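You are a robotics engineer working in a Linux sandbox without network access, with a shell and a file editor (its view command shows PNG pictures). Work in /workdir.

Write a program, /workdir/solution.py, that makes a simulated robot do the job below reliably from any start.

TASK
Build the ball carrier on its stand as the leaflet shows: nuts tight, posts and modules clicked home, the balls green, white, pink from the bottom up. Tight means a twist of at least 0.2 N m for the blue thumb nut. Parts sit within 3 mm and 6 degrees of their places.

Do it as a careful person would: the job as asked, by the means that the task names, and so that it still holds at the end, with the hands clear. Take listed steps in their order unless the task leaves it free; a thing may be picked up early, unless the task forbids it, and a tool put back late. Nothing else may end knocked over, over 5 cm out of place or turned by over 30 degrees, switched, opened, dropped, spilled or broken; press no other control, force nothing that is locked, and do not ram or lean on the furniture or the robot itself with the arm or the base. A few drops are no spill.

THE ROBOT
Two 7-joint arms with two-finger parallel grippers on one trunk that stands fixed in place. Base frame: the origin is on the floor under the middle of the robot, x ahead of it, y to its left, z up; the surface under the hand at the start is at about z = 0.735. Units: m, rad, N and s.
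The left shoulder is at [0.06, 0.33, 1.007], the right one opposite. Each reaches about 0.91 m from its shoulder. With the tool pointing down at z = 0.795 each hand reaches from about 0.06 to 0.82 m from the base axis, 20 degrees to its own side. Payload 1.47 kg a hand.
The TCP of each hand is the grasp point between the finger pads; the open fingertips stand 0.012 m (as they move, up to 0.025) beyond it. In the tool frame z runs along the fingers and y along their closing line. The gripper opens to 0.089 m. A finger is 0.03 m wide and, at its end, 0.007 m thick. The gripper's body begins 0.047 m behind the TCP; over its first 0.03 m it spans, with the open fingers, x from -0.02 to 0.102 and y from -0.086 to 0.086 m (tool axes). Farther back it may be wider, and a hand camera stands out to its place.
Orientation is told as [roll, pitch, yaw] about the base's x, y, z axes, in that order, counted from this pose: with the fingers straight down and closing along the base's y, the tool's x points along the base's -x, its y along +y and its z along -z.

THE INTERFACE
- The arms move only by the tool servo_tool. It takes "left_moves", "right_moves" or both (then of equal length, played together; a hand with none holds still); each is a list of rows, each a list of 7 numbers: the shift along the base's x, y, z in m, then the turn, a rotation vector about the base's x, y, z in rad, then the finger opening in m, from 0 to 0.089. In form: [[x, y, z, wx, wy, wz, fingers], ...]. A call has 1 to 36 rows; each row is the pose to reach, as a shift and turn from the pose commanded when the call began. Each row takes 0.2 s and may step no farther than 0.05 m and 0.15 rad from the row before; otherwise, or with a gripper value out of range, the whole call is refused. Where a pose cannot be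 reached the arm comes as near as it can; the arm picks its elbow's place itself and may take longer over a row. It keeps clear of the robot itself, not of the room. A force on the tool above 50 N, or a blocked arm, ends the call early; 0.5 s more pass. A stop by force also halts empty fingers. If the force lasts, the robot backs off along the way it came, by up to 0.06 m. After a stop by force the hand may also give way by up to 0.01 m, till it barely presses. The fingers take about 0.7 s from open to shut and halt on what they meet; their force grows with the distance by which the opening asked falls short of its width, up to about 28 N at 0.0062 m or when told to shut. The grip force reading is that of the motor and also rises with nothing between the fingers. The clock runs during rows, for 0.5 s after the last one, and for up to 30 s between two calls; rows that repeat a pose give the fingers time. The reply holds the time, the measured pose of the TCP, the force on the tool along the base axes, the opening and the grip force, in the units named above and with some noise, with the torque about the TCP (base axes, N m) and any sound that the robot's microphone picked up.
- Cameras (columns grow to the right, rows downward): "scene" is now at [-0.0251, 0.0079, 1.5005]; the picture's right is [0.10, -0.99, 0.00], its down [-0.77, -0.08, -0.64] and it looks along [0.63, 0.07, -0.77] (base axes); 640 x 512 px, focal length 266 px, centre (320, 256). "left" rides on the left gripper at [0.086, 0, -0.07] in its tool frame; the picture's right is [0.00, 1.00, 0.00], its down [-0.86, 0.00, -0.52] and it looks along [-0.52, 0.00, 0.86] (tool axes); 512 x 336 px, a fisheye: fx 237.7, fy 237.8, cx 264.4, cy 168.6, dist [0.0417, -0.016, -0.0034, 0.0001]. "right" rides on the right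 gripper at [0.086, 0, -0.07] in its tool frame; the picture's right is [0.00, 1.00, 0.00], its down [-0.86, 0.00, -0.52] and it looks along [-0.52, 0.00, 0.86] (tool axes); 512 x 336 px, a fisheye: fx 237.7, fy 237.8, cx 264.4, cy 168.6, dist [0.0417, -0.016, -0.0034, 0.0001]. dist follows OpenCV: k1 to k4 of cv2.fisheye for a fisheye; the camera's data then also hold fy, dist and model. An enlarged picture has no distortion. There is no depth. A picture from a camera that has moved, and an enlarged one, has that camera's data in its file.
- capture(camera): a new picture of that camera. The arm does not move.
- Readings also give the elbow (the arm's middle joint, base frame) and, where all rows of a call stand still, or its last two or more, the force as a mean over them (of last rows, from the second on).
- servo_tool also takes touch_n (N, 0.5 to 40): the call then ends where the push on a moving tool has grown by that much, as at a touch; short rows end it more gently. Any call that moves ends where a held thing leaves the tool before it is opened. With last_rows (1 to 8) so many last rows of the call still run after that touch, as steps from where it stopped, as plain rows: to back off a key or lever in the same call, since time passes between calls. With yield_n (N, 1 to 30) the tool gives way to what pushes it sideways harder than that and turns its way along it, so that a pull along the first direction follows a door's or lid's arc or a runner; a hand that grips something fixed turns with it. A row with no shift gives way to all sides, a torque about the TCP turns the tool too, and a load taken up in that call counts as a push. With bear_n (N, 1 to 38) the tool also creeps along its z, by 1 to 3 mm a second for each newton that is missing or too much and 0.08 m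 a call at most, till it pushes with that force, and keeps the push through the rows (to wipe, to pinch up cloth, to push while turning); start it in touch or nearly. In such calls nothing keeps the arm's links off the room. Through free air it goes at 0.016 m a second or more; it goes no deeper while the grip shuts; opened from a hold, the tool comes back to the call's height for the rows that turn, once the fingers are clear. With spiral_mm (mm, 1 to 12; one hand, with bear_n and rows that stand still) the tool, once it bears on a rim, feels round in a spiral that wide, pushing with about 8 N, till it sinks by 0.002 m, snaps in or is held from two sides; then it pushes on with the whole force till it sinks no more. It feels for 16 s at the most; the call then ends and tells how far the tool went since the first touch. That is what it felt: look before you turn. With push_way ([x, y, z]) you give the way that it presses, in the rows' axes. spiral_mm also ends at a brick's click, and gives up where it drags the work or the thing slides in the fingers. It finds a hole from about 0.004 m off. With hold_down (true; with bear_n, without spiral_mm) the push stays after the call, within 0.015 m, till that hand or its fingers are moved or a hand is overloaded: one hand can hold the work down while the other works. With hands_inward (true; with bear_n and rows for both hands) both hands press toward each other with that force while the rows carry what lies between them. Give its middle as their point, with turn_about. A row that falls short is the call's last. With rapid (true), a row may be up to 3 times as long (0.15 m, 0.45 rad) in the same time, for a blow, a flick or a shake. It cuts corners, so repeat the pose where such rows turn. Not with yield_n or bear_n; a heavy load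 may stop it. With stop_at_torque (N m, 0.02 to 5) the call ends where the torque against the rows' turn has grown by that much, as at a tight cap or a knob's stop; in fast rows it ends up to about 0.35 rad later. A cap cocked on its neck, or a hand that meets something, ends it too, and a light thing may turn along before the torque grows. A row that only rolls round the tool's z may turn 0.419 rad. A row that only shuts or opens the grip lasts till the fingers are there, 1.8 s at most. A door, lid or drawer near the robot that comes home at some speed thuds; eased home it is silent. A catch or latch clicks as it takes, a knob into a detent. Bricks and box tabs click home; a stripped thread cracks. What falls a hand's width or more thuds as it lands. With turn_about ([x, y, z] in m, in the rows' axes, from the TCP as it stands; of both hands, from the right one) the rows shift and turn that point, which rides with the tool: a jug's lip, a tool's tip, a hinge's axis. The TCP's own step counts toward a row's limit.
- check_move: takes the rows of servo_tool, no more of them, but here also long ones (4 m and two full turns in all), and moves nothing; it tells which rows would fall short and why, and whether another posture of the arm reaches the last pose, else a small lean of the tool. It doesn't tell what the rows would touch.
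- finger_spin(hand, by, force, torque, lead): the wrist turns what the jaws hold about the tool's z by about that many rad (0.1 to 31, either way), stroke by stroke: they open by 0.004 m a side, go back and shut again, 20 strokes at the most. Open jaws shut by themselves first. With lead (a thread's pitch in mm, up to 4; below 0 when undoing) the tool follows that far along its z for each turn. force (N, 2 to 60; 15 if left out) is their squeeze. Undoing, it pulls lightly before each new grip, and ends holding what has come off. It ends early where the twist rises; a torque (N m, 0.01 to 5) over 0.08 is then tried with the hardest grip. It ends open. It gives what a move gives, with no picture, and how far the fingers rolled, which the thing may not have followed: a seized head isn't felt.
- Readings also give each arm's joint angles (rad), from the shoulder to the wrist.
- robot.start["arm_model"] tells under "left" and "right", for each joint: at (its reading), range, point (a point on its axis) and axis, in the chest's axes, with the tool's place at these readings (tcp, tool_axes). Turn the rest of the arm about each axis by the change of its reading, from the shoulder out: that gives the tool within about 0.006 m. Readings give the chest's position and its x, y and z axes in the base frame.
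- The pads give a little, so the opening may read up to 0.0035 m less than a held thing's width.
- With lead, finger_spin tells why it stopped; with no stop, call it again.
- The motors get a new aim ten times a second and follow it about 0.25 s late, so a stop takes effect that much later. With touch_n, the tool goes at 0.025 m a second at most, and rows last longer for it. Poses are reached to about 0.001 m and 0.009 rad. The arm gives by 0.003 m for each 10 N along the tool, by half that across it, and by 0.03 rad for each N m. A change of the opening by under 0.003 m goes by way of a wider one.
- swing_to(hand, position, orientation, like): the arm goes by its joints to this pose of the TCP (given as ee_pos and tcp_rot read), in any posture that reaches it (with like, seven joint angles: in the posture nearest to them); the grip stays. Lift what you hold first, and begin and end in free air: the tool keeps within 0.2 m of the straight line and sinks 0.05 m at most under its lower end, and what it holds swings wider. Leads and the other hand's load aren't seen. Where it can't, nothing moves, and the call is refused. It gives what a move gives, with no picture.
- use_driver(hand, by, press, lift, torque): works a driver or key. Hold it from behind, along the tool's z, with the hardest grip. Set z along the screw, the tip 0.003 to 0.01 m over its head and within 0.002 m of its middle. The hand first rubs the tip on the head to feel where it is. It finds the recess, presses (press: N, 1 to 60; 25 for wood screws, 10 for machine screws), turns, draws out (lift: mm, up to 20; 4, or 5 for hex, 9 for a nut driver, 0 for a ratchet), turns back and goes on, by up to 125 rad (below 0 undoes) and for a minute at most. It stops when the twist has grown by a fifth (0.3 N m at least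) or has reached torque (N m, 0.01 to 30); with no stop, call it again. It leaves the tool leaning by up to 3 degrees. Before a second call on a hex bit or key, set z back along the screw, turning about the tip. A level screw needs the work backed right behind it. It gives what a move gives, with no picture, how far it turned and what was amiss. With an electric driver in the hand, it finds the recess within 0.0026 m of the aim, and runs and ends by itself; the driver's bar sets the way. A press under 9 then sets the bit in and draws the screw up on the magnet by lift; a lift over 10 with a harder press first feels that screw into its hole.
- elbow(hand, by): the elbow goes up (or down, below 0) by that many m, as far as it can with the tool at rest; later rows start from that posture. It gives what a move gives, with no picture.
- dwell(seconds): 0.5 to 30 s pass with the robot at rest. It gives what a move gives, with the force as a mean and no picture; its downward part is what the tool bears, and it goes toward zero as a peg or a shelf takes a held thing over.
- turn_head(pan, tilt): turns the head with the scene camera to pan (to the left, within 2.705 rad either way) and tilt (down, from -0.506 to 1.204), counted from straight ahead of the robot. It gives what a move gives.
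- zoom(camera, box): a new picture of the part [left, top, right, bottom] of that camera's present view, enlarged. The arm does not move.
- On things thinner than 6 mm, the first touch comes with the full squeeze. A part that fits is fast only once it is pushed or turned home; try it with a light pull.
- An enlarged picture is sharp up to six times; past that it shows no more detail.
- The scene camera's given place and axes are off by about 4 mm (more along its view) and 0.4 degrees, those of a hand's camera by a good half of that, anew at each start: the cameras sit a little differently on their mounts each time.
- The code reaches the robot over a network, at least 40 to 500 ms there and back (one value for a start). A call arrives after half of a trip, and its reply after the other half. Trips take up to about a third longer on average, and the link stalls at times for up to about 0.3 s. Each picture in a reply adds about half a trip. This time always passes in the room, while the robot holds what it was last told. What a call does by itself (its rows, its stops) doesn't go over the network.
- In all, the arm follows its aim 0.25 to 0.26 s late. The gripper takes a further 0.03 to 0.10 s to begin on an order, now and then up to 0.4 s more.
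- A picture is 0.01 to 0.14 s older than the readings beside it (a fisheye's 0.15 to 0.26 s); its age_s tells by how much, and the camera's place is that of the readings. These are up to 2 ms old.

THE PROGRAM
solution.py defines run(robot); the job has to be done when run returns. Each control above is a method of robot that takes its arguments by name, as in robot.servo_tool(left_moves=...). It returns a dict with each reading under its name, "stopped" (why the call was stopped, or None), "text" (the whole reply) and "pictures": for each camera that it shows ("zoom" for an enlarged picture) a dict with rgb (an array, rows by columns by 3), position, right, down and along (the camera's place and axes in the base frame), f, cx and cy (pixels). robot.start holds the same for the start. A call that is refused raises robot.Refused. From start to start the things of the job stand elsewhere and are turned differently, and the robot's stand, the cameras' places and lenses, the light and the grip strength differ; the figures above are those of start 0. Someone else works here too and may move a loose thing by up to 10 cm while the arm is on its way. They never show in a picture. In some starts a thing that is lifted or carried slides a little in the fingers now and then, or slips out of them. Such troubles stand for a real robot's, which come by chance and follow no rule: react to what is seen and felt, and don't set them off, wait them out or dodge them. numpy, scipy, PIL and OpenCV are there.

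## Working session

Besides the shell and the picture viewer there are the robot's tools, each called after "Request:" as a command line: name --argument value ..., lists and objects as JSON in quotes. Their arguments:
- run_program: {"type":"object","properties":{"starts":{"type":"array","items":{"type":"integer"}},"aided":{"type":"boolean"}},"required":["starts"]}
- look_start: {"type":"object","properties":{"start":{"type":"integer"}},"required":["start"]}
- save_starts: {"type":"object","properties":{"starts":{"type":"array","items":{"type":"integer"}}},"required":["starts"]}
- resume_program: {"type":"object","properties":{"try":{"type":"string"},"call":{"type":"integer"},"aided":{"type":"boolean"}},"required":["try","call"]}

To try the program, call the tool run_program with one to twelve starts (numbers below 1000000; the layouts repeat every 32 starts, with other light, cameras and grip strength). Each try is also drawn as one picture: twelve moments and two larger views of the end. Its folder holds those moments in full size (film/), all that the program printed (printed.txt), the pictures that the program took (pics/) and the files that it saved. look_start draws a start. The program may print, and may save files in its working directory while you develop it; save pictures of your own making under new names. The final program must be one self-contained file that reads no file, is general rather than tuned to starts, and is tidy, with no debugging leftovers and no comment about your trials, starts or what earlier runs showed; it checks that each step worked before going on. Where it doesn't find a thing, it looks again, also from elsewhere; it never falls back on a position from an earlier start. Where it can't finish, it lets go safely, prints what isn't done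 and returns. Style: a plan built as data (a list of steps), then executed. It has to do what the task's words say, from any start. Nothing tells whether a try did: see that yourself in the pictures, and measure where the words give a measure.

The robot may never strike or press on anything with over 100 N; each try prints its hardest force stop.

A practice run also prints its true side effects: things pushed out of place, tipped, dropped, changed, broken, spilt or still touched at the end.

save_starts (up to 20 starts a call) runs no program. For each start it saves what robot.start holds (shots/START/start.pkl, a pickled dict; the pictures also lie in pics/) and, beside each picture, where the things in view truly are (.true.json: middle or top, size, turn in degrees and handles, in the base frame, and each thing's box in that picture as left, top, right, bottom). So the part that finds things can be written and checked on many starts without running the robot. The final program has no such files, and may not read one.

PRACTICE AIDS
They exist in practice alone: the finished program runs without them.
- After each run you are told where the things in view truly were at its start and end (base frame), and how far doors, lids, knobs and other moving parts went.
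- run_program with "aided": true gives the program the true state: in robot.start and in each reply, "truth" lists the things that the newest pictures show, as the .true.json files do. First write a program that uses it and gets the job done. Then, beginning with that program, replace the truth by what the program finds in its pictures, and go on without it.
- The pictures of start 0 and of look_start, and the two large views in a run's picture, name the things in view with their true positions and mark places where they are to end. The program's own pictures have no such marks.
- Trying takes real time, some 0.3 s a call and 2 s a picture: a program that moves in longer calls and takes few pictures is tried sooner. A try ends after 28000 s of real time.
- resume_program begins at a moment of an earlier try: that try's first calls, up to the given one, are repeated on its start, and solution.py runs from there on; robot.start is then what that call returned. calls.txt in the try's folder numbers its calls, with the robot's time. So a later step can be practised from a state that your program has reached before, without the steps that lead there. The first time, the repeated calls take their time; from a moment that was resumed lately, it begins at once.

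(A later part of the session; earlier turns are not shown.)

```bash
cd /workdir; cat src/40_arm.py src/50_world.py
```

```text
# -------------------------------------------------------------------- arms

POINTING_DOWN = np.diag([-1.0, 1.0, -1.0])
CAMERA = pose([0.086, 0.0, -0.07], rotation=np.array(
    [[0.0, -0.8557, -0.5174], [1.0, 0.0, 0.0], [0.0, -0.5174, 0.8557]]))
OPEN = 0.089
PACE = 0.025                                # between the stations of a hand's way
FINGER_HALF = 15                            # half a finger's width, mm
UPPER_ARM, FOREARM, FOREARM_RADIUS = 0.2977, 0.3512, 0.06
WRIST_BACK, WRIST_ASIDE = 0.247, 0.076      # the wrist's pivot, from the TCP
FOREARM_KINK = 0.2225                       # between the forearm and its rolling axis


def tip_reach(opening):
    """How far the fingertips stand beyond the TCP."""
    return float(np.interp(opening, [0.0, 0.014, 0.034, 0.054, 0.07, 0.089],
                           [0.0245, 0.0252, 0.0248, 0.0223, 0.0188, 0.0125]))


@lru_cache(maxsize=None)
def jaws_shape(opening_mm):
    """The two fingers with their knuckles, in the tool's frame."""
    jaw, tip = opening_mm / 2, tip_reach(opening_mm * MM) / MM
    knuckle = 54 + 0.72 * jaw
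    return Shape([block("", (0, side * (jaw + thick / 2), tip - (near + far) / 2), (2 * FINGER_HALF, thick, far - near))
                  for thick, near, far in ((7.5, 0, 4), (10.5, 4, 8), (13, 8, 42)) for side in BOTH]
                 + [block("", (0, side * (jaw + knuckle) / 2, (tip - 128) / 2), (18, knuckle - jaw, tip + 52))
                    for side in BOTH])


PALM = Shape([block("", (0, 0, -62.5), (40, 104, 29), 4)])
HAND_BODY = Shape(PALM.solids + [block("", (-9, 0, -116), (92, 104, 78), 8), rod("", (0, 0, -222), 88, 134),
                                 block("", (92, 0, -81), (28, 28, 28)), block("", (65, 0, -108), (70, 26, 46))])


@lru_cache(maxsize=None)
def hand_shape(opening_mm):
    """The whole gripper with its camera and the wrist."""
    return Shape(jaws_shape(opening_mm).solids + HAND_BODY.solids)


def tool_axes(yaw, lean=(0, 0, 0)):
    """The axes of a tool that points down at this yaw and is then leant by a rotation vector."""
    return turn(lean) @ turn(UP * yaw) @ POINTING_DOWN


def yaw_and_lean(tool):
    axis = np.cross(-UP, tool[:3, 2])
    lean = unit(axis) * np.arctan2(length(axis), -tool[2, 2])
    return yaw_of(turn(-lean) @ tool[:3, :3] @ POINTING_DOWN), lean


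def backed(tool, distance):
    """The tool drawn back along its own axis."""
    return moved(tool, -distance * tool[:3, 2])


def glide(start, end, step=0.04, angle=0.12):
    """Poses on the straight, shortest way from start (left out) to end."""
    shift, twist = end[:3, 3] - start[:3, 3], turn_between(start, end)
    count = int(max(length(shift) / step, length(twist) / angle)) + 1
    return [moved(start, shift * k / count, twist * k / count) for k in range(1, count + 1)]


def resampled(poses, step, angle=0.13):
    """Evenly spaced poses along a chain of them, whose first is left out."""
    shifts = np.diff([each[:3, 3] for each in poses], axis=0)
    twists = np.array([turn_between(start, end) for start, end in zip(poses, poses[1:])])
    marks = np.cumsum([0, *np.maximum(length(shifts) / step, length(twists) / angle) + 1e-9])
    places = np.interp(np.linspace(0, marks[-1], int(marks[-1]) + 2)[1:-1], marks, range(len(poses)))
    return [moved(poses[int(k)], shifts[int(k)] * (k % 1), twists[int(k)] * (k % 1)) for k in places] + [poses[-1]]


@dataclass
class Posture:
    elbow: np.ndarray
    wrist: np.ndarray
    slack: float        # how much farther the arm could stretch
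    bend: float         # between forearm and tool; the wrist is singular at 0
    roll: float         # of the last joint; it ends just short of 0 and of a full turn

    def workable(self, slack=0.006, roll=0.2):
        return (self.slack > slack and self.slack < 0.47 and 0.22 < self.bend < 2.4
                and roll < self.roll < 2 * np.pi - roll)


class Arm:
    """One arm with its gripper and camera."""

    def __init__(self, link, side):
        self.link, self.side = link, side
        self.sign = 1 if side == "left" else -1
        self.shoulder = np.array([0.06, self.sign * 0.33, 1.007])
        self.aim = self.tool
        self.opening, self.parked = OPEN, False
        self.shunned = []       # poses of the tool at which something went wrong
        self.mount, self.bench = np.eye(4), None     # the camera's error of place, and its colour of the bench
        self.lens = link.robot.start["pictures"][side]

    def reading(self, name):
        return np.array(self.link.readings[f"{self.side}_{name}"])

    @property
    def tool(self):
        axes = Rotation.from_euler("xyz", self.reading("tcp_rot")).as_matrix() @ POINTING_DOWN
        return pose(self.reading("ee_pos"), rotation=axes)

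    @property
    def width(self):
        return float(self.reading("gripper_width"))

    def bearing(self, point):
        return np.arctan2(*(point - self.shoulder)[1::-1])

    def posture(self, tool):
        """How the arm stands, elbow up, with the tool at that pose."""
        axis = tool[:3, 2]
        forearm = unit(self.shoulder - tool[:3, 3]) * [1, 1, 0]
        for _ in range(4):
            aside = unit(forearm - axis * (forearm @ axis))
            wrist = tool[:3, 3] - WRIST_BACK * axis + WRIST_ASIDE * aside
            span = length(self.shoulder - wrist)
            inward = (self.shoulder - wrist) / span
            upward = unit(UP - inward * inward[2])
            rise = np.arccos(np.clip((span ** 2 + FOREARM ** 2 - UPPER_ARM ** 2) / (2 * span * FOREARM), -1, 1))
            forearm = inward * np.cos(rise + FOREARM_KINK) + upward * np.sin(rise + FOREARM_KINK)
        elbow = wrist + FOREARM * (inward * np.cos(rise) + upward * np.sin(rise))
        bend = np.arccos(np.clip(-forearm @ axis, -1, 1))
        if np.cross(forearm, axis) @ np.cross(inward, upward) > 0:
            bend = -bend
        roll = np.arctan2(aside @ tool[:3, 1], aside @ tool[:3, 0]) % (2 * np.pi)
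        return Posture(elbow, wrist, UPPER_ARM + FOREARM - span, bend, roll)

    def sweep(self, start, end, roll=None):
        """Poses from start (left out) to end that turn the wrist the way its end stops allow."""
        (yaw0, lean0), (yaw1, lean1) = yaw_and_lean(start), yaw_and_lean(end)
        roll = self.posture(start).roll if roll is None else roll
        expected = (self.posture(end).roll - roll + self.bearing(end[:3, 3]) - self.bearing(start[:3, 3]))
        twist = expected + wrap(yaw1 - yaw0 - expected)
        shift = end[:3, 3] - start[:3, 3]
        count = int(max(length(shift) / PACE, (abs(twist) + length(lean1 - lean0)) / 0.13)) + 1
        return [pose(start[:3, 3] + shift * t, rotation=tool_axes(yaw0 + twist * t, lean0 + (lean1 - lean0) * t))
                for t in np.arange(1, count + 1) / count]

    @property
    def roll(self):
        return np.pi + self.sign * self.reading("joint angles")[6]

    @property
    def twisted(self):
        """Whether the elbow has wandered far to the side."""
        return abs(self.reading("joint angles")[2]) > 1.0

    def follow(self, poses, still=0, **options):
        """Lead the tool through the poses. Gives None, or why it stopped short."""
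        poses = list(poses) + [poses[-1]] * still
        while poses:
            rows, line = [], [self.aim]
            for target in poses[:36]:
                twist = turn_between(self.aim, target)
                if rows and length(twist) > 2.9:
                    break
                rows.append([*map(float, target[:3, 3] - self.aim[:3, 3]), *map(float, twist), self.opening])
                line.append(target)
            reply = self.link.call("servo_tool", **{f"{self.side}_moves": rows}, **options)
            trouble = reply["stopped"] or ("out of reach" if "out of reach" in reply["text"] else None)
            self.aim = self.tool if trouble or "bear_n" in options else line[-1]
            if "lies on the row's line" in reply["text"]:
                self.aim = min((at for start, end in zip(line, line[1:]) for at in [start, *glide(start, end, 0.5 * MM)]),
                               key=lambda at: length(at[:3, 3] - self.aim[:3, 3]))
            if trouble:
                return trouble
            poses = poses[len(rows):]
        return None

    def slide(self, target, step=0.03, still=0, **options):
        return self.follow(glide(self.aim, target, step), still, **options)

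    def swing(self, tool):
        """Go by the joints to a pose in free air, with the elbow up. Tells whether that worked."""
        posture = self.posture(tool)
        like = [-self.sign * self.bearing(posture.wrist), 0, 0, 1.7, 0, 1.4, self.sign * (posture.roll - np.pi)]
        angles = Rotation.from_matrix(tool[:3, :3] @ POINTING_DOWN).as_euler("xyz")
        try:
            self.link.call("swing_to", hand=self.side, position=tool[:3, 3].tolist(),
                           orientation=angles.tolist(), like=[float(angle) for angle in like])
        except self.link.robot.Refused as refusal:
            log("refused", refusal)
            return False
        there = length(self.tool[:3, 3] - tool[:3, 3]) < 2.5 * MM and length(turn_between(self.tool, tool)) < 0.015
        self.aim = tool if there else self.tool
        return there

    def set_fingers(self, opening, rows=1):
        self.opening = float(np.clip(opening, 0.0, OPEN))
        return self.follow([self.aim] * rows)

    def look(self, points, border=8):
        """An enlarged view of the points through this arm's camera."""
        camera = self.tool @ CAMERA
        lens = dict(self.lens, position=camera[:3, 3], right=camera[:3, 0], down=camera[:3, 1], along=camera[:3, 2])
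        pixels = View(lens, bench=self.bench).project(points)
        view = View(self.link.zoom(self.side, pixels, border, self.lens), self.mount, self.bench)
        view.jaws = [(jaws_shape(round(self.width / MM)), self.tool), (PALM, self.tool)]
        return view


class Link:
    """The robot's controls, with the newest readings and a count of the clicks."""

    def __init__(self, robot):
        self.robot = robot
        self.readings = robot.start
        self.clicks = 0         # snaps heard, less the pops of joints that came apart again

    def call(self, control, **arguments):
        reply = getattr(self.robot, control)(**arguments)
        if "left_ee_pos" in reply:
            self.readings = reply
        for line in reply["text"].splitlines():
            if line.startswith("heard:"):
                self.clicks += line.count("snap") - line.count("pop")
        return reply

    def zoom(self, camera, pixels, border, lens):
        """An enlarged picture of the box round these pixels."""
        size = np.array(lens["rgb"].shape[1::-1])
        middle = np.clip((pixels.min(0) + pixels.max(0)) / 2, 24, size - 24)
        half = np.maximum((pixels.max(0) - pixels.min(0)) / 2 + border, 40)
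        box = [*np.maximum(middle - half, 0), *np.minimum(middle + half, size)]
        return self.call("zoom", camera=camera, box=[int(v) for v in box])["pictures"]["zoom"]
# ------------------------------------------------------- world and planning

LOOK_BACK = 0.07        # how far before a grasp the hand stops to look
LIFT = 0.03             # how far a part goes straight up before it travels
LET_GO = 0.007          # how much the jaws open to leave a part
MARGIN = 0.018          # what a travelling hand keeps from everything
CRUISE_Z = 0.8          # nothing travels lower
RANK_COST = dict.fromkeys(("post", *BALLS), 2.5)    # of each later grip of a part, where that is more than usual
CHEAP = 0.1             # costs that differ by less count as the same


class Trouble(Exception):
    """A move went wrong; it can be tried again after a fresh look round."""


@dataclass(eq=False)
class Thing:
    name: str
    frame: np.ndarray
    state: str = "loose"        # or "fixed", "held", "lost", "built"
    examined: bool = False      # it was lost, and has been measured from several sides

    @property
    def shape(self):
        return SHAPES[self.name]

    @property
    def middle(self):
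        return apply(self.frame, self.shape.middle)

    @property
    def skin(self):
        return apply(self.frame, self.shape.skin)

    @property
    def astray(self):
        """Whether it has fallen over, or onto something."""
        return self.examined and (tilt_of(self.frame) > 0.01 or lowest(self.shape, self.frame) > 2 * MM)


class World:
    """What is known to stand on the bench."""

    def __init__(self):
        self.things = []

    def named(self, name, state=None):
        return [thing for thing in self.things if thing.name == name and state in (None, thing.state)]

    def one(self, name):
        return self.named(name)[0]

    def standing(self, *left_out):
        return [thing for thing in self.things if thing.state not in ("held", "lost") and thing not in left_out]

    def others(self, *left_out):
        return [(thing.shape, thing.frame) for thing in self.standing(*left_out)]

    def cloud(self, *left_out):
        return np.vstack([np.zeros((0, 3))] + [thing.skin for thing in self.standing(*left_out)])

    def vacant(self, name, frame, itself=None):
        """Whether a thing of that name could be at that pose without being, or being in, another."""
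        body, middle = apply(frame, SHAPES[name].skin[::5]), apply(frame, SHAPES[name].middle)
        return all(other.shape.gap(other.frame, body, MM) > -6 * MM
                   and (other.name != name or length(other.middle - middle) > 0.015) for other in self.standing(itself))

    def sockets(self):
        """The poses of posts in their holder."""
        return [self.one("post holder").frame @ pose([x * MM, 0, 0.015]) for x in HOLDER_X]


@dataclass(eq=False)
class Grasp:
    tool: np.ndarray        # in the part's frame
    width: float
    kind: tuple             # grasps of one kind differ only by a symmetry of the part
    cost: float             # for a poor hold


def holds(name, grip, yaw, roll):
    """Ways to close on a grip: lean, the tool's axes, how far aside and how deep in mm, and a cost.

    A part that may fall over can also be taken from all round, and with the corner of a pad.
    """
    level = tool_axes(np.radians(yaw)) @ turn(np.radians([roll, 0, 0]))
    for lean in (0, -10, 10, -20, 20, -30, 30, -42, 42, -52, 52):
        axes = level @ turn(np.radians([0, lean, 0]))
        slope, steep = abs(axes[2, 0]), -axes[2, 2]
        too_low = grip.floor - (grip.middle[2] - grip.depth * steep - FINGER_HALF * slope)
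        aside = np.clip(too_low / slope, 0, grip.play) if lean else 0
        depth = grip.depth - max(0, too_low - aside * slope) / steep
        if depth > 0:
            yield lean, axes, round(aside * np.sign(axes[2, 0]), 2), round(depth, 2), 0
    for lean in range(-170, 190, 10) if name in RESTS and not roll else ():
        axes = level @ turn(np.radians([0, lean, 0]))
        for depth, side in product((9, 6, 3), (0, -1, 1)):
            yield lean, axes, side * (FINGER_HALF - depth), depth, 3 + (9 - depth) ** 2 / 9 + 0.5 * abs(side)


@lru_cache(maxsize=None)
def grasps_of(name):
    """All the ways to take a part."""
    result = []
    for rank, grip in enumerate(GRIPS[name]):
        tip = tip_reach(grip.width * MM) / MM
        for yaw, roll in product(grip.yaws, grip.rolls):
            family = (rank, yaw % (360 // FOLDS[name]) if name in FOLDS else 0, roll * (name != "wheelset"))
            for lean, axes, aside, depth, cost in holds(name, grip, yaw, roll):
                result.append(Grasp(pose((grip.middle + axes @ [aside, 0, depth - tip]) * MM, rotation=axes),
                                    grip.width * MM, (rank,) if name in BALLS else (*family, lean, aside, depth),
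                                    RANK_COST.get(name, 0.4) * rank + cost))
    return result


def slant_cost(tools):
    """A cost for how far tools are from pointing down."""
    lean, roll = np.moveaxis(np.degrees(np.arcsin(np.clip(tools[..., 2, :2], -1, 1))), -1, 0)
    return np.where(tools[..., 2, 2] < -0.45, (lean / 16) ** 2 + (roll / 22) ** 2, np.inf)


def lowest(shape, frame):
    """How high above the bench a shape begins."""
    return (shape.skin @ frame[2, :3]).min() + frame[2, 3] - TABLE_Z


def clearance(arm, tool, opening, cloud, load=None, enough=0.02):
    """How far the hand, the forearm and a load (its shape and pose in the hand) keep from a cloud."""
    gap = hand_shape(round(opening / MM)).gap(tool, cloud, min(enough, apply(tool, HAND_BODY.hull)[:, 2].min() - TABLE_Z))
    if load:
        gap = load[0].gap(tool @ load[1], cloud, gap) if gap > 0 else gap
    posture = arm.posture(tool)
    tall = cloud[cloud[:, 2] > posture.wrist[2] - 0.09] - posture.wrist
    forearm = unit(posture.elbow - posture.wrist)
    beside = tall - np.clip(tall @ forearm, 0, FOREARM)[:, None] * forearm
    return min(gap, length(beside).min(initial=1) - FOREARM_RADIUS)


def around(cloud, point):
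    """The part of a cloud that a hand working at the point could meet."""
    return cloud[length(cloud[:, :2] - point[:2]) < 0.15 + 1.5 * (cloud[:, 2] - TABLE_Z)]


def strain(arm, tools):
    """A cost for how near the arm comes to its limits at these poses; infinite beyond them."""
    postures = [arm.posture(tool) for tool in tools]
    other_arm = min(length((point - arm.shoulder * [1, -1, 1])[:2]) for point in (tools[0][:3, 3], postures[0].wrist))
    if other_arm < 0.27 or not all(posture.workable() for posture in postures):
        return np.inf
    failures = sum(length(tools[0][:3, 3] - tool[:3, 3]) < 0.03 and length(turn_between(tools[0], tool)) < 0.4
                   for tool in arm.shunned)
    return 2 * failures + max(max(0, 1 - posture.slack / 0.035) ** 2 * 3 + max(0, abs(posture.roll - np.pi) - 2.3) * 2
                              + max(0, 0.45 - posture.bend) * 5 for posture in postures)


def crowding(gap):
    return (max(0, 6 * MM - gap) / (2.5 * MM)) ** 2


def blindness(tool, point, cloud):
    """A cost for what stands in the hand camera's line of sight to a point."""
    line = apply(tool, CAMERA[:3, 3]) - point
    tall = cloud[cloud[:, 2] > point[2] + 0.04] - point
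    beside = tall - np.clip(tall @ line / (line @ line), 0, 1)[:, None] * line
    return 1 - length(beside).min(initial=0.012) / 0.012


def jaws_fit(grasp, tool, cloud):
    """Whether the closed fingers stay off the bench and off all other things."""
    jaws = jaws_shape(round(grasp.width / MM) + 1)
    return apply(tool, jaws.hull)[:, 2].min() > TABLE_Z + 0.5 * MM and jaws.gap(tool, cloud, MM) > 0.3 * MM


def headroom_cost(arm, tool, opening, cloud):
    """A cost for what keeps a hand from coming straight down to a pose."""
    rises = [rise for rise in (0.04, 0.09, 0.14, 0.19) if tool[2, 3] + rise < cloud[:, 2].max(initial=0) + 0.03]
    return 4 * any(clearance(arm, raised(arm, tool, tool[2, 3] + rise), opening, cloud, enough=6 * MM) < 5 * MM
                   for rise in rises)


def pick_cost(arm, thing, grasp, cloud):
    """The cost of taking a thing in that way, and the opening with which to come down on it."""
    tool = thing.frame @ grasp.tool
    looking, lifted = backed(tool, LOOK_BACK), moved(tool, UP * LIFT)
    cost = strain(arm, [tool, looking, lifted]) if jaws_fit(grasp, tool, cloud) else np.inf
    if cost == np.inf or hand_shape(round(grasp.width / MM) + 3).gap(tool, thing.skin, MM) < 0:
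        return np.inf, None
    if any(thing.shape.gap(moved(thing.frame, UP * rise), cloud, MM) < -3 * MM * thing.examined for rise in (0.015, LIFT)):
        return np.inf, None
    cost += blindness(looking, thing.middle if thing.examined else thing.frame[:3, 3], cloud)
    if thing.name == "post":
        cost += 4 * max(0, 1 - length(apply(inverse(thing.frame) @ looking, CAMERA[:3, 3])[:2]) / 0.045)
    best = np.inf, None
    for spare in (14 * MM, 8 * MM):
        opening = min(grasp.width + spare, OPEN)
        if clearance(arm, tool, opening, cloud, enough=2 * MM) > 1.2 * MM:
            gap = min(clearance(arm, at, opening, cloud, enough=6 * MM)
                      for at in (backed(tool, 5 * MM), backed(tool, 0.03), looking, lifted))
            if gap > 1.5 * MM:
                best = min(best, (cost + crowding(min(gap, (opening - grasp.width) / 2)), opening))
            if gap >= 6 * MM:
                break
    if best[1] is None:
        return best
    return best[0] + max(headroom_cost(arm, at, best[1], cloud) for at in (looking, lifted)), best[1]


def place_cost(arm, grasp, berth, cloud):
    """The cost of bringing a part, held in that way, down to a berth."""
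    tool = berth.frame @ grasp.tool
    hover = moved(tool, UP * berth.hover)
    if berth.spun and length(backed(grasp.tool, 0.1)[:2, 3]) + length(grasp.tool[:2, 3]) > MM:
        return np.inf
    cost = strain(arm, [tool, hover, backed(tool, LOOK_BACK)]) if jaws_fit(grasp, tool, cloud) else np.inf
    opening = min(grasp.width + LET_GO, OPEN)
    if cost == np.inf or clearance(arm, tool, opening, cloud, enough=MM) < 0.5 * MM:
        return np.inf
    poses = [moved(tool, UP * 5 * MM), hover, backed(tool, 0.025), backed(tool, LOOK_BACK)]
    poses += [moved(poses[0], rotation_vector=UP * yaw) for yaw in np.arange(1, 8 * berth.spun) * np.pi / 4]
    gap = min(clearance(arm, at, opening, cloud, enough=6 * MM) for at in poses)
    if gap < MM:
        return np.inf
    return (cost + crowding(gap) + 2.5 * blindness(hover, berth.frame[:3, 3], cloud)
            + headroom_cost(arm, hover, opening, cloud))


@dataclass
class Berth:
    """Where a part is let go, and from how far above it comes down."""
    frame: np.ndarray
    hover: float = 0.03
    spun: bool = False


@dataclass
class Move:
    arm: Arm
    thing: Thing
    pick: Grasp
    opening: float
    place: Grasp
    cost: float


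class Picker:
    """The ways for these arms to take one thing out of a cloud, each worked out when first needed."""

    def __init__(self, arms, thing, cloud):
        self.arms, self.thing, self.cloud = arms, thing, cloud
        self.round_thing = around(cloud, thing.middle)
        self.grasps = grasps_of(thing.name)
        self.tools = np.array([grasp.tool for grasp in self.grasps])
        self.plain_costs = slant_cost(thing.frame @ self.tools) + [grasp.cost for grasp in self.grasps]
        self.picks = {}

    def best(self, berth=None, bound=np.inf):
        """The cheapest move under a bound that takes the thing and, if a berth is given, brings it there."""
        best, twins, places = None, {}, {}
        for grasp, slant in zip(self.grasps, slant_cost(berth.frame @ self.tools)) if berth else ():
            if slant < bound:
                twins.setdefault(grasp.kind, []).append((slant, grasp))
        least = {kind: min(slant for slant, _ in each) for kind, each in twins.items()}
        floors = self.plain_costs + [least.get(grasp.kind, np.inf) if berth else 0 for grasp in self.grasps]
        for index, arm in product(np.argsort(floors, kind="stable"), self.arms):
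            pick, plain = self.grasps[index], self.plain_costs[index]
            if floors[index] >= bound - CHEAP:
                break
            if plain + places.get((arm, pick.kind), [0])[0] >= bound - CHEAP:
                continue
            if (arm, pick) not in self.picks:
                self.picks[arm, pick] = pick_cost(arm, self.thing, pick, self.round_thing)
            cost, opening = self.picks[arm, pick]
            if floors[index] + cost < bound:
                if (arm, pick.kind) not in places:
                    places[arm, pick.kind] = self.best_place(arm, twins[pick.kind], berth) if berth else (0, pick)
                total = plain + cost + places[arm, pick.kind][0]
                if total < bound:
                    place = places[arm, pick.kind][1] if berth else pick
                    best, bound = Move(arm, self.thing, pick, opening, place, total), total
        return best

    def best_place(self, arm, twins, berth):
        best, cloud = (np.inf, None), around(self.cloud, berth.frame[:3, 3])
        for slant, grasp in sorted(twins, key=lambda twin: twin[0]):
            if slant < best[0] - CHEAP:
                best = min(best, (slant + place_cost(arm, grasp, berth, cloud), grasp), key=lambda one: one[0])
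        return best


def raised(arm, tool, height):
    """The tool lifted to at least that height, and drawn in as far as the arm's reach asks for."""
    tool = moved(tool, UP * max(0, height - tool[2, 3]))
    inward = unit((arm.shoulder - tool[:3, 3]) * [1, 1, 0])
    for _ in range(30):
        if arm.posture(tool).slack > 0.005:
            break
        tool = moved(tool, 0.01 * inward)
    return tool


def route(arm, start, goal, roll, opening, cloud, load=None):
    """Poses that lead from start to goal, clear of the cloud and no higher than need be; or None."""
    line = [start] + arm.sweep(start, goal, roll)
    ends = {0: start, len(line) - 1: goal}
    hanging = max(end[2, 3] - TABLE_Z - lowest(load[0], end @ load[1]) for end in (start, goal)) if load else 0
    floor = CRUISE_Z + max(hanging, 0.025)
    heights = sorted({start[2, 3], goal[2, 3], *(floor + PACE * np.arange(-4, (1.3 - floor) / PACE))})
    first, last = ((place, heights.index(end[2, 3])) for place, end in ends.items())

    @lru_cache(maxsize=None)
    def station(place, level):
        tool = moved(line[place], UP * (heights[level] - line[place][2, 3]))
        if (place, level) not in (first, last):
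            tool = raised(arm, tool, 0)
            too_low = heights[level] < min(floor, ends[place][2, 3] if place in ends else floor)
            if too_low or not arm.posture(tool).workable(0, -1):
                return tool, -np.inf
        return tool, clearance(arm, tool, opening, cloud, load, MARGIN)

    queue, visited = [(0, 0, [first])], set()
    while queue:
        _, cost, path = heappop(queue)
        place, level = path[-1]
        if path[-1] == last:
            return [station(*stop)[0] for stop in path[1:]]
        if path[-1] in visited:
            continue
        visited.add(path[-1])
        tool, gap = station(place, level)
        for ahead, rise in ((1, 0), (1, 1), (1, -1), (0, 1), (0, -1)):
            stop = place + ahead, level + rise
            if stop in visited or stop[0] == len(line) or not 0 <= stop[1] < len(heights):
                continue
            next_tool, next_gap = station(*stop)
            stride = length(next_tool[:3, 3] - tool[:3, 3]) + 0.15 * length(turn_between(tool, next_tool))
            needed = min(0.6 * MARGIN, stride / 2 + MM)
            if not ahead and place in ends:
                needed = min(station(*(last if place else first))[1] - 2 * MM, 4 * MM)
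            if min(gap, next_gap) >= needed:
                dread = 30 * (1 - next_gap / MARGIN) + (8 * max(0, heights[stop[1]] - floor) if load else 0)
                total = cost + stride * (1 + dread)
                heappush(queue, (total + length(goal[:3, 3] - next_tool[:3, 3]), total, path + [stop]))
    return None
```

```bash
cd /workdir; cat src/60_plan.py src/70_eyes.py
```

```text
# -------------------------------------------------------------------- plan

@dataclass(frozen=True)
class Step:
    """One part of the leaflet; measures are in mm."""
    part: str
    base: str           # the thing that it is aimed at
    place: tuple        # in the base's frame
    joint: str          # "rest", "click", "thread" or "fall"
    entry: float        # how far above its place it first meets the carrier
    release: float = 0  # how far above its place it is let go
    push: float = 2     # N, with which it may feel for its way in

    def target(self, world):
        """The part's final pose, whether or not its base is in place yet."""
        base = world.one(self.base)
        frame = base.frame if base.state in ("fixed", "built") else PLAN[turn_of(self.base)].target(world)
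        return frame @ pose(np.multiply(self.place, MM))

    def berth(self, world):
        return Berth(moved(self.target(world), UP * self.release * MM),
                     (self.entry - self.release + 14) * MM, self.joint == "thread")

    def fits(self, frame, place, above=3.5):
        """Whether the part, seen at that pose, is at its place or no more than so far above it."""
        middle, folds = SHAPES[self.part].middle, FOLDS.get(self.part)
        off = (apply(frame, middle) - apply(place, middle)) / MM
        if self.part in BALLS:
            return length(off) < 13
        frame = straightened(self.part, frame)
        askew = abs(wrap(yaw_of(frame) - yaw_of(place), 2 * np.pi / folds)) if folds else 0
        return length(off[:2]) < 4 and -4 < off[2] < above and max(askew, tilt_of(frame)) < 0.12


PLAN = [
    Step("chassis", "stand", (0, 0, 22), "rest", 9, push=10),
    *[Step("wheelset", "chassis", (x, 0, -11.5), "fall", 11, 5) for x in AXLES_X],
    Step("deck", "chassis", (0, 0, 24), "rest", 22, push=10),
    *[Step("nut", "deck", (x, 0, 10), "thread", 11.6, push=5) for x in STUDS_X],
    Step("headlamp", "deck", (-116, 0, 10), "click", 6),
    Step("motor", "deck", (110, 0, 10), "click", 6),
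    Step("battery", "deck", (38, 0, 10), "click", 6, push=5),
    Step("receiver", "deck", (38, 0, 34), "click", 6, push=5),
    *[Step("post", "deck", (RACK_X + x, y, 10), "click", 9.5) for x, y in SQUARE],
    Step("teal frame", "deck", (RACK_X, 0, 80), "fall", 105, 45),
    Step("purple frame", "deck", (RACK_X, 0, 162), "fall", 23, 5),
    Step("green ball", "deck", (RACK_X, 0, 10), "fall", 160, 149),
    Step("white ball", "deck", (RACK_X, 0, 62), "fall", 108, 97),
    Step("pink ball", "deck", (RACK_X, 0, 114), "fall", 56, 45),
    Step("cross", "deck", (RACK_X, 0, 172), "fall", 13, 5),
]


def turn_of(name):
    """The index of the last step that takes a part of that name."""
    return max(index for index, step in enumerate(PLAN) if step.part == name)
# ------------------------------------------------------------------ looking

WORK_AREA = np.array([[0.24, -0.5], [0.92, 0.66]])
FIXTURES = ("post holder", "ball tray", "wheel tray")
SWING_Z = 1.1                                # the tool is above all things, even if it dips
SURE = 0.55                                  # a search's score that leaves no doubt
PROPPED = (1, 1, 6 * MM, 0.04, 0.04, 1)      # the freedom of a thing that may lie on a tray
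MEASURED = (2 * MM, 2 * MM, 0.3 * MM, 0.01, 0.01, 0.03)     # the same for one whose pose is known well
CARRYING_STEP = 0.016                        # of a row, with a part in the hand
# The share of its edges that a part shows from close by if it stands upright.
LEAST_SHARE = {"chassis": 0.35, "nut": 0.6, "headlamp": 0.68, "motor": 0.55, "battery": 0.72, "receiver": 0.65}


class Mover:
    """Takes the hands from place to place, one at a time and clear of all that is known."""

    def __init__(self, link, world):
        self.link, self.world = link, world
        self.arms = [Arm(link, side) for side in ("left", "right")]

    def travel(self, arm, goal, load=None):
        for other in self.arms:
            if other is not arm:
                self.park(other)
        if load is None and (arm.parked or arm.twisted):
            self.swing(arm, raised(arm, goal, SWING_Z))
        arm.parked = False
        self.lead(arm, goal, load)

    def lead(self, arm, goal, load=None):
        path = route(arm, arm.aim, goal, arm.roll, max(arm.opening, arm.width), self.world.cloud(), load)
        if path is None:
            raise Trouble("no clear way for the hand")
        stop = arm.follow(resampled([arm.aim] + path, CARRYING_STEP if load else 0.035), still=1)
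        if stop and (stop != "out of reach" or length(arm.tool[:3, 3] - goal[:3, 3]) > 0.01):
            raise Trouble(stop)

    def swing(self, arm, goal):
        """Take an empty hand up above all things, and there into a fresh posture."""
        if arm.aim[2, 3] < SWING_Z - 0.01:
            top = raised(arm, arm.aim, SWING_Z)
            path = route(arm, arm.aim, top, arm.roll, arm.width, self.world.cloud())
            arm.follow(resampled([arm.aim] + (path or [backed(arm.aim, LOOK_BACK), top]), 0.035))
        return arm.tool[2, 3] > SWING_Z - 0.02 and arm.swing(goal)

    def park(self, arm):
        """Take an arm out of the way and out of the head's view."""
        goal = pose([0.27, arm.sign * 0.54, SWING_Z], rotation=tool_axes(arm.sign * 2.6))
        if not arm.parked and not self.swing(arm, goal):
            self.lead(arm, goal)
        arm.parked = True

    def vantage(self, arms, point, distance, yaws=np.arange(0, 360, 30), unlike=None):
        """A hand and its pose for a look at the point; the yaws count from the arm's bearing.

        The look is steep; or, given earlier views, slanting, open and from another side than they.
        """
        ray, cloud = np.array([-0.375, 0, 0.927]), around(self.world.cloud(), point)
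        options = []
        for farther, lean, yaw, arm in product((1, 1.3), (0, 20, -20, 40, -40), yaws, arms):
            axes = tool_axes(arm.bearing(point) + np.radians(yaw)) @ turn([0, np.radians(lean), 0])
            tool = pose(point - axes @ (CAMERA[:3, 3] + farther * distance * ray), rotation=axes)
            options.append(((lean / 25) ** 2 + 10 * (farther - 1) + strain(arm, [tool]) + 0.3 * arm.parked, arm, tool))
        eyes = np.array([apply(tool, CAMERA[:3, 3]) for _, _, tool in options])
        sights = unit(eyes - point)
        costs = np.array([cost for cost, _, _ in options]) + 10 * np.abs((1 if unlike is None else 0.9) - sights[:, 2])
        if unlike is not None:
            costs += 6 * sum((shape.struck(frame, point + 0.015 * sights, sights) >= 0 for shape, frame in self.world.others()), 0)
            costs += sum(8 * np.maximum(0, 1 - length(sights - unit(view.eye - point)) / 0.7) for view in unlike)
        for index in np.argsort(costs):
            _, arm, tool = options[index]
            if costs[index] < np.inf and clearance(arm, tool, OPEN, cloud) > MARGIN and tool[2, 3] > CRUISE_Z + 0.02:
                return arm, tool
        return None, None


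class Lookout:
    """Keeps the world up to date by the head's camera and the hands'."""

    def __init__(self, link, world, mover):
        self.link, self.world, self.mover = link, world, mover
        self.mount = np.eye(4)
        self.lens = self.view = self.before = None

    def overview(self):
        """The whole work area from the head, with the arms out of the way."""
        for arm in self.mover.arms:
            self.mover.park(arm)
        if self.lens is None:
            self.link.call("turn_head", pan=0.08, tilt=0.9)
            self.lens = self.link.call("capture", camera="scene")["pictures"]["scene"]
        corners = View(self.lens).project(np.array([[x, y, TABLE_Z] for x, y in product(*WORK_AREA.T)]))
        (left, top), (right, bottom) = corners.min(0).astype(int), corners.max(0).astype(int)
        width = int(0.56 * (right - left))
        top = (top + bottom) // 2 - int(0.45 * width)
        tiles = [self.link.call("zoom", camera="scene", box=[int(x), int(top), int(x + width), int(top + 0.8 * width)])
                 for x in (left, right - width)]
        self.view = View(stitched(*(tile["pictures"]["zoom"] for tile in tiles)), self.mount)
        return self.view

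    def peek(self, arms, point, distance, radius, **options):
        """A hand's view of a patch of the bench, or None if no hand gets there."""
        arm, tool = self.mover.vantage(arms, point, distance, **options)
        if arm is None:
            return None
        arm.opening = OPEN
        self.mover.travel(arm, tool)
        return arm.look(point + radius * np.array([[1, 0, 0], [-1, 0, 0], [0, 1, 0], [0, -1, 0]]))

    def spots(self, view, name, centre, half_spans, least=SURE, itself=None, rests=(UPRIGHT,)):
        """Poses of a thing of that name in a view, at places that no other is known to fill."""
        found = search(view, name, centre, half_spans, self.world.others(itself), rests=rests)
        return [frame for frame, score in found if score > least and self.world.vacant(name, frame, itself)]

    def sweep(self, first):
        """Views by the hands of patches all over the work area, from one point outward."""
        patches = [np.array([x, y, TABLE_Z]) for x in (0.72, 0.42) for y in (-0.27, 0.05, 0.4)]
        for patch in sorted([first * [1, 1, 0] + UP * TABLE_Z, *patches], key=lambda patch: length(patch - first)):
            view = self.peek(self.mover.arms, patch, 0.34, 0.22)
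            if view:
                yield view, patch

    def seek(self, name, least=SURE):
        """The pose of a thing that stands upright: looked for from the head, then by the hands."""
        centre, half_spans = WORK_AREA.mean(0), np.ptp(WORK_AREA, axis=0) / 2
        for frame in self.spots(self.view, name, centre, half_spans, least):
            return frame
        hints = self.spots(self.view, name, centre, half_spans, 0.35) + [pose([*centre, TABLE_Z])]
        for view, patch in self.sweep(hints[0][:3, 3]):
            for frame in self.spots(view, name, patch, (0.22, 0.22)):
                return frame
        raise Trouble(f"the {name} is nowhere to be seen")

    def survey(self):
        """Find the fixtures and all the parts, and set the cameras right. Tells that it is through."""
        world, view = self.world, self.overview()
        world.things.clear()
        world.things.append(Thing("stand", self.seek("stand"), "fixed"))
        for aside in (0.01, 0.8):
            guess = pose(world.one("stand").frame[:3, 3] + [0.145, aside, 0])
            frame = locate(view, "leaflet", guess, 0.09, 0.15)[0]
            world.things.append(Thing("leaflet", locate(view, "leaflet", frame, 0.02, 0.04)[0], "fixed"))
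        for name in FIXTURES:
            world.things.append(Thing(name, self.seek(name, least=0.47), "fixed"))
        world.things += [Thing("post", frame) for frame in world.sockets()]
        unseen = [step.part for step in PLAN if step.part != "post"] + ["gear"]
        for name in sorted(unseen, key=lambda name: name == "white ball"):
            for frame in self.spots(view, name, WORK_AREA.mean(0), np.ptp(WORK_AREA, axis=0) / 2)[:1]:
                world.things.append(Thing(name, frame, "fixed" if name == "gear" else "loose"))
                unseen.remove(name)
        if "deck" in unseen:
            world.things.append(Thing("deck", self.seek("deck")))
            unseen.remove("deck")
        for arm in self.mover.arms[::-1]:
            self.calibrate_hand(arm)
        self.calibrate_head()
        for name in unseen:
            if name != "gear":
                world.things.append(Thing(name, self.seek(name)))
        return True

    def calibrate_hand(self, arm):
        """Measure how a hand's camera sits and tints, by looking at both ends of the deck from two sides."""
        deck = self.world.one("deck")
        for _ in range(3):
            views = [self.peek([arm], apply(deck.frame, [x, 0, 0.01]), 0.19, 0.085, yaws=yaws)
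                     for x, yaws in ((-0.06, (90, 60)), (0.06, (90, 60)), (0.06, (270, 240)), (-0.06, (270, 240)))]
            views = [view for view in views if view]
            if len(views) > 2:
                arm.bench, others = np.median([view.bench_colour() for view in views], 0), self.world.others(deck)
                for view in views:
                    view.bench = arm.bench
                start = locate(views[0], "deck", deck.frame, 0.025, 0.05, others)[0]
                mount, frame, share = calibrate(views, deck.shape, start, others)
                log("calibrated", arm.side, len(views), share, mount[:3, 3] / MM, np.degrees(turn_between(np.eye(4), mount)), frame)
                if share > 0.6:
                    arm.mount = mount
                    return
            self.refresh()
        raise Trouble("a hand's camera could not be set right")

    def calibrate_head(self):
        """Correct the head's camera, and all that it found, by what the hands see of the fixtures."""
        eye, axes = self.view.eye, self.view.frame[:3, :3]
        rows, offsets, measured = [], [], {}
        for thing in map(self.world.one, ("wheel tray", "stand", "post holder")):
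            view = self.peek(self.mover.arms, thing.middle, 0.2 if thing.name == "stand" else 0.3, thing.shape.radius + 0.02)
            frame, share = locate(view, thing.name, thing.frame, 0.025, 0.04, self.world.others(thing)) if view else (None, 0)
            log("fixture", thing.name, share, frame, thing.frame)
            if share > 0.4:
                measured[thing] = frame
                for end in (thing.shape.low, thing.shape.high):
                    seen, true = apply(thing.frame, end), apply(frame, end)
                    for normal in np.linalg.svd([seen - eye])[2][1:]:
                        rows.append(np.hstack([normal @ axes, np.cross(seen - eye, normal) @ axes]))
                        offsets.append((true - seen) @ normal)
        if self.world.one("stand") not in measured:
            raise Trouble("the stand could not be measured")
        step = robust_step(np.array(rows), np.array(offsets), 0.1, 0.03, [4 * MM] * 3 + [0.007] * 3, np.zeros(6))
        change = self.view.frame @ pose(step[:3], rotation=turn(step[3:])) @ inverse(self.view.frame)
        self.mount = self.mount @ pose(step[:3], rotation=turn(step[3:]))
        self.view.remount(self.mount)
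        for thing in self.world.things:
            ray = apply(change, thing.middle) - self.view.eye
            shift = self.view.eye + ray * (thing.middle[2] - self.view.eye[2]) / ray[2] - thing.middle
            thing.frame = measured.get(thing, moved(thing.frame, shift, UP * yaw_of(change)))
        for post, frame in zip(self.world.named("post"), self.world.sockets()):
            post.frame = frame

    def refresh(self):
        """Check from the head that the loose parts lie where they were; look for those that are lost."""
        view = self.overview()
        for thing in self.world.things:
            if thing.state == "loose" and thing.name != "post" and not thing.astray or thing.name == "gear":
                if locate(view, thing.name, thing.frame, 5 * MM, 0.04, self.world.others(thing))[1] < 0.45:
                    for frame in self.spots(view, thing.name, thing.middle, (0.16, 0.16), SURE, thing)[:1]:
                        if length(apply(frame, thing.shape.middle) - thing.middle) > 0.012:
                            log("moved", thing.name, thing.frame, frame)
                            thing.frame, thing.examined = frame, False
        for thing in self.world.things:
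            if thing.state == "lost":
                self.find(thing)
        self.before = view

    def find(self, thing):
        """Look for a part that has fallen or was moved, till it has been measured from close by."""
        tried = []
        for point in self.leads(thing):
            if all(length(point - other) > 0.035 for other in tried):
                tried.append(point)
                frame = self.examine(thing, point)
                if frame is not None and length(apply(frame, thing.shape.middle) - point) > 0.035:
                    frame = self.examine(thing, apply(frame, thing.shape.middle), frame)
                if frame is not None:
                    thing.frame, thing.state, thing.examined = frame, "loose", True
                    log("found", thing.name, thing.frame, thing.astray)
                    return
        raise Trouble(f"the {thing.name} is nowhere to be seen")

    def leads(self, thing):
        """Points near which a lost part may lie, the likeliest first."""
        cloud, last = self.world.cloud(), thing.middle
        for ray in changes(self.view, self.before or self.view, thing.shape, WORK_AREA):
            for height in (0.015, 0.07, 0.15, 0.24):
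                point = self.view.eye + ray * (TABLE_Z + height - self.view.eye[2]) / ray[2]
                if height < 0.02 or length(cloud - point).min() < 0.03:
                    yield point
        below = near(cloud[cloud[:, 2] < last[2]], last, 0.02)
        yield np.array([*last[:2], below[:, 2].max(initial=TABLE_Z) + 0.015])
        for view, patch in self.sweep(last):
            for frame in self.spots(view, thing.name, patch, (0.22, 0.22), 0.4, thing, RESTS.get(thing.name, [UPRIGHT])[:4])[:2]:
                yield apply(frame, thing.shape.middle)

    def examine(self, thing, point, guess=None):
        """The pose of a part that lies near a point in any way, from three sides; or None."""
        name, shape, views = thing.name, thing.shape, []
        span = shape.radius + 0.05
        for _ in range(3):
            view = self.peek(self.mover.arms, point, 0.16 + 0.7 * shape.radius, span, unlike=views)
            views += [view] if view else []
        cloud = self.world.cloud(thing)

        def possible(frame):
            height = lowest(shape, frame)
            return (height > -4 * MM and min(height, shape.gap(frame, cloud, 0.01)) < 7 * MM
                    and self.world.vacant(name, frame, thing))

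        guesses = [thing.frame if guess is None else guess] + sketches(views, name, point, span)
        frame, share = reconstruct(views, name, guesses, self.world.others(thing), possible)
        log("examine", name, point / MM, len(views), share, frame, keep(views, name, point, self.world))
        if share < min(0.52, LEAST_SHARE.get(name, 1) + 0.08) or len(views) < 2:
            return None
        frame = straightened(name, frame)
        for rest in RESTS.get(name, [UPRIGHT]) if lowest(shape, frame) < 3 * MM else ():
            lying = resting(name, rest)
            error = np.cross(frame[:3, :3] @ lying[2, :3], UP)
            if frame[2, :3] @ lying[2, :3] > 0 and length(error) < min(0.1, 4 * MM / shape.radius):
                frame = turned(frame, shape.middle, error)
                frame = fit(views, shape, moved(frame, -UP * lowest(shape, frame)), LYING, self.world.others(thing))[0]
        return frame

    def inspect(self, arm, thing):
        """Measure a loose thing from close by. Tells whether it is there."""
        view = arm.look(apply(thing.frame, thing.shape.hull), 22)
        others = self.world.others(thing)
        if thing.examined:
            frame, share = locate(view, thing.name, thing.frame, 4 * MM, 0, others, MEASURED)
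        elif thing.name == "post":
            frame, share = locate(view, "post", thing.frame, 4 * MM, 0, others, (1, 1, MM, 0.02, 0.02, 1e-5))
        elif thing.shape.radius > 0.1:
            frame, share = locate(view, thing.name, thing.frame, 7 * MM, 0.03, others)
        else:
            found = search(view, thing.name, thing.middle, (thing.shape.radius + 0.02,) * 2, others, 2, False)
            frame, share = found[0] if found else (thing.frame, 0)
            if any(tray.shape.gap(tray.frame, apply(frame, thing.shape.skin), MM) < MM
                   for tray in map(self.world.one, FIXTURES)):
                frame, share = fit([view], thing.shape, frame, PROPPED if thing.name in FOLDS else PROPPED[:3] + (1e-5,) * 3,
                                   others, (4, 3, 2, 1.5, 1.2, 1.2))
        log("inspect", thing.name, share, frame, thing.frame)
        there = share > (0.33 if thing.examined else LEAST_SHARE.get(thing.name, 0.5))
        if there:
            off = yaw_of(frame) - yaw_of(thing.frame)
            same = off - wrap(off, 2 * np.pi / FOLDS[thing.name]) if thing.name in FOLDS else off
            thing.frame = frame if thing.examined else frame @ pose(yaw=-same)
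        return there

    def confirm(self, arm, thing, step):
        """Whether a part that a hand has just left is seen at its place on the carrier."""
        shape, place, others = thing.shape, thing.frame, self.world.others(thing)
        view = arm.look(near(thing.skin, place[:3, 3], 0.085), 22)
        if thing.name in BALLS:
            cap = thing.skin[length(thing.skin - thing.middle - 0.026 * unit(UP + unit(view.eye - thing.middle))) < 0.014]
            colour = np.full(len(cap), shape.solids[0].colour)
            log("verify", view.sample(colour, cap).mean(), place, place)
            if view.sample(colour, cap).mean() > 0.4:
                return True
        else:
            frame, share = fit([view], shape, place, MEASURED, others, (4, 3, 2, 1.2, 1.2))
            log("verify", share, frame, place)
            if share > 0.48 and step.fits(frame, place):
                return True
        frame = self.examine(thing, thing.middle)
        return frame is not None and step.fits(frame, place)
```

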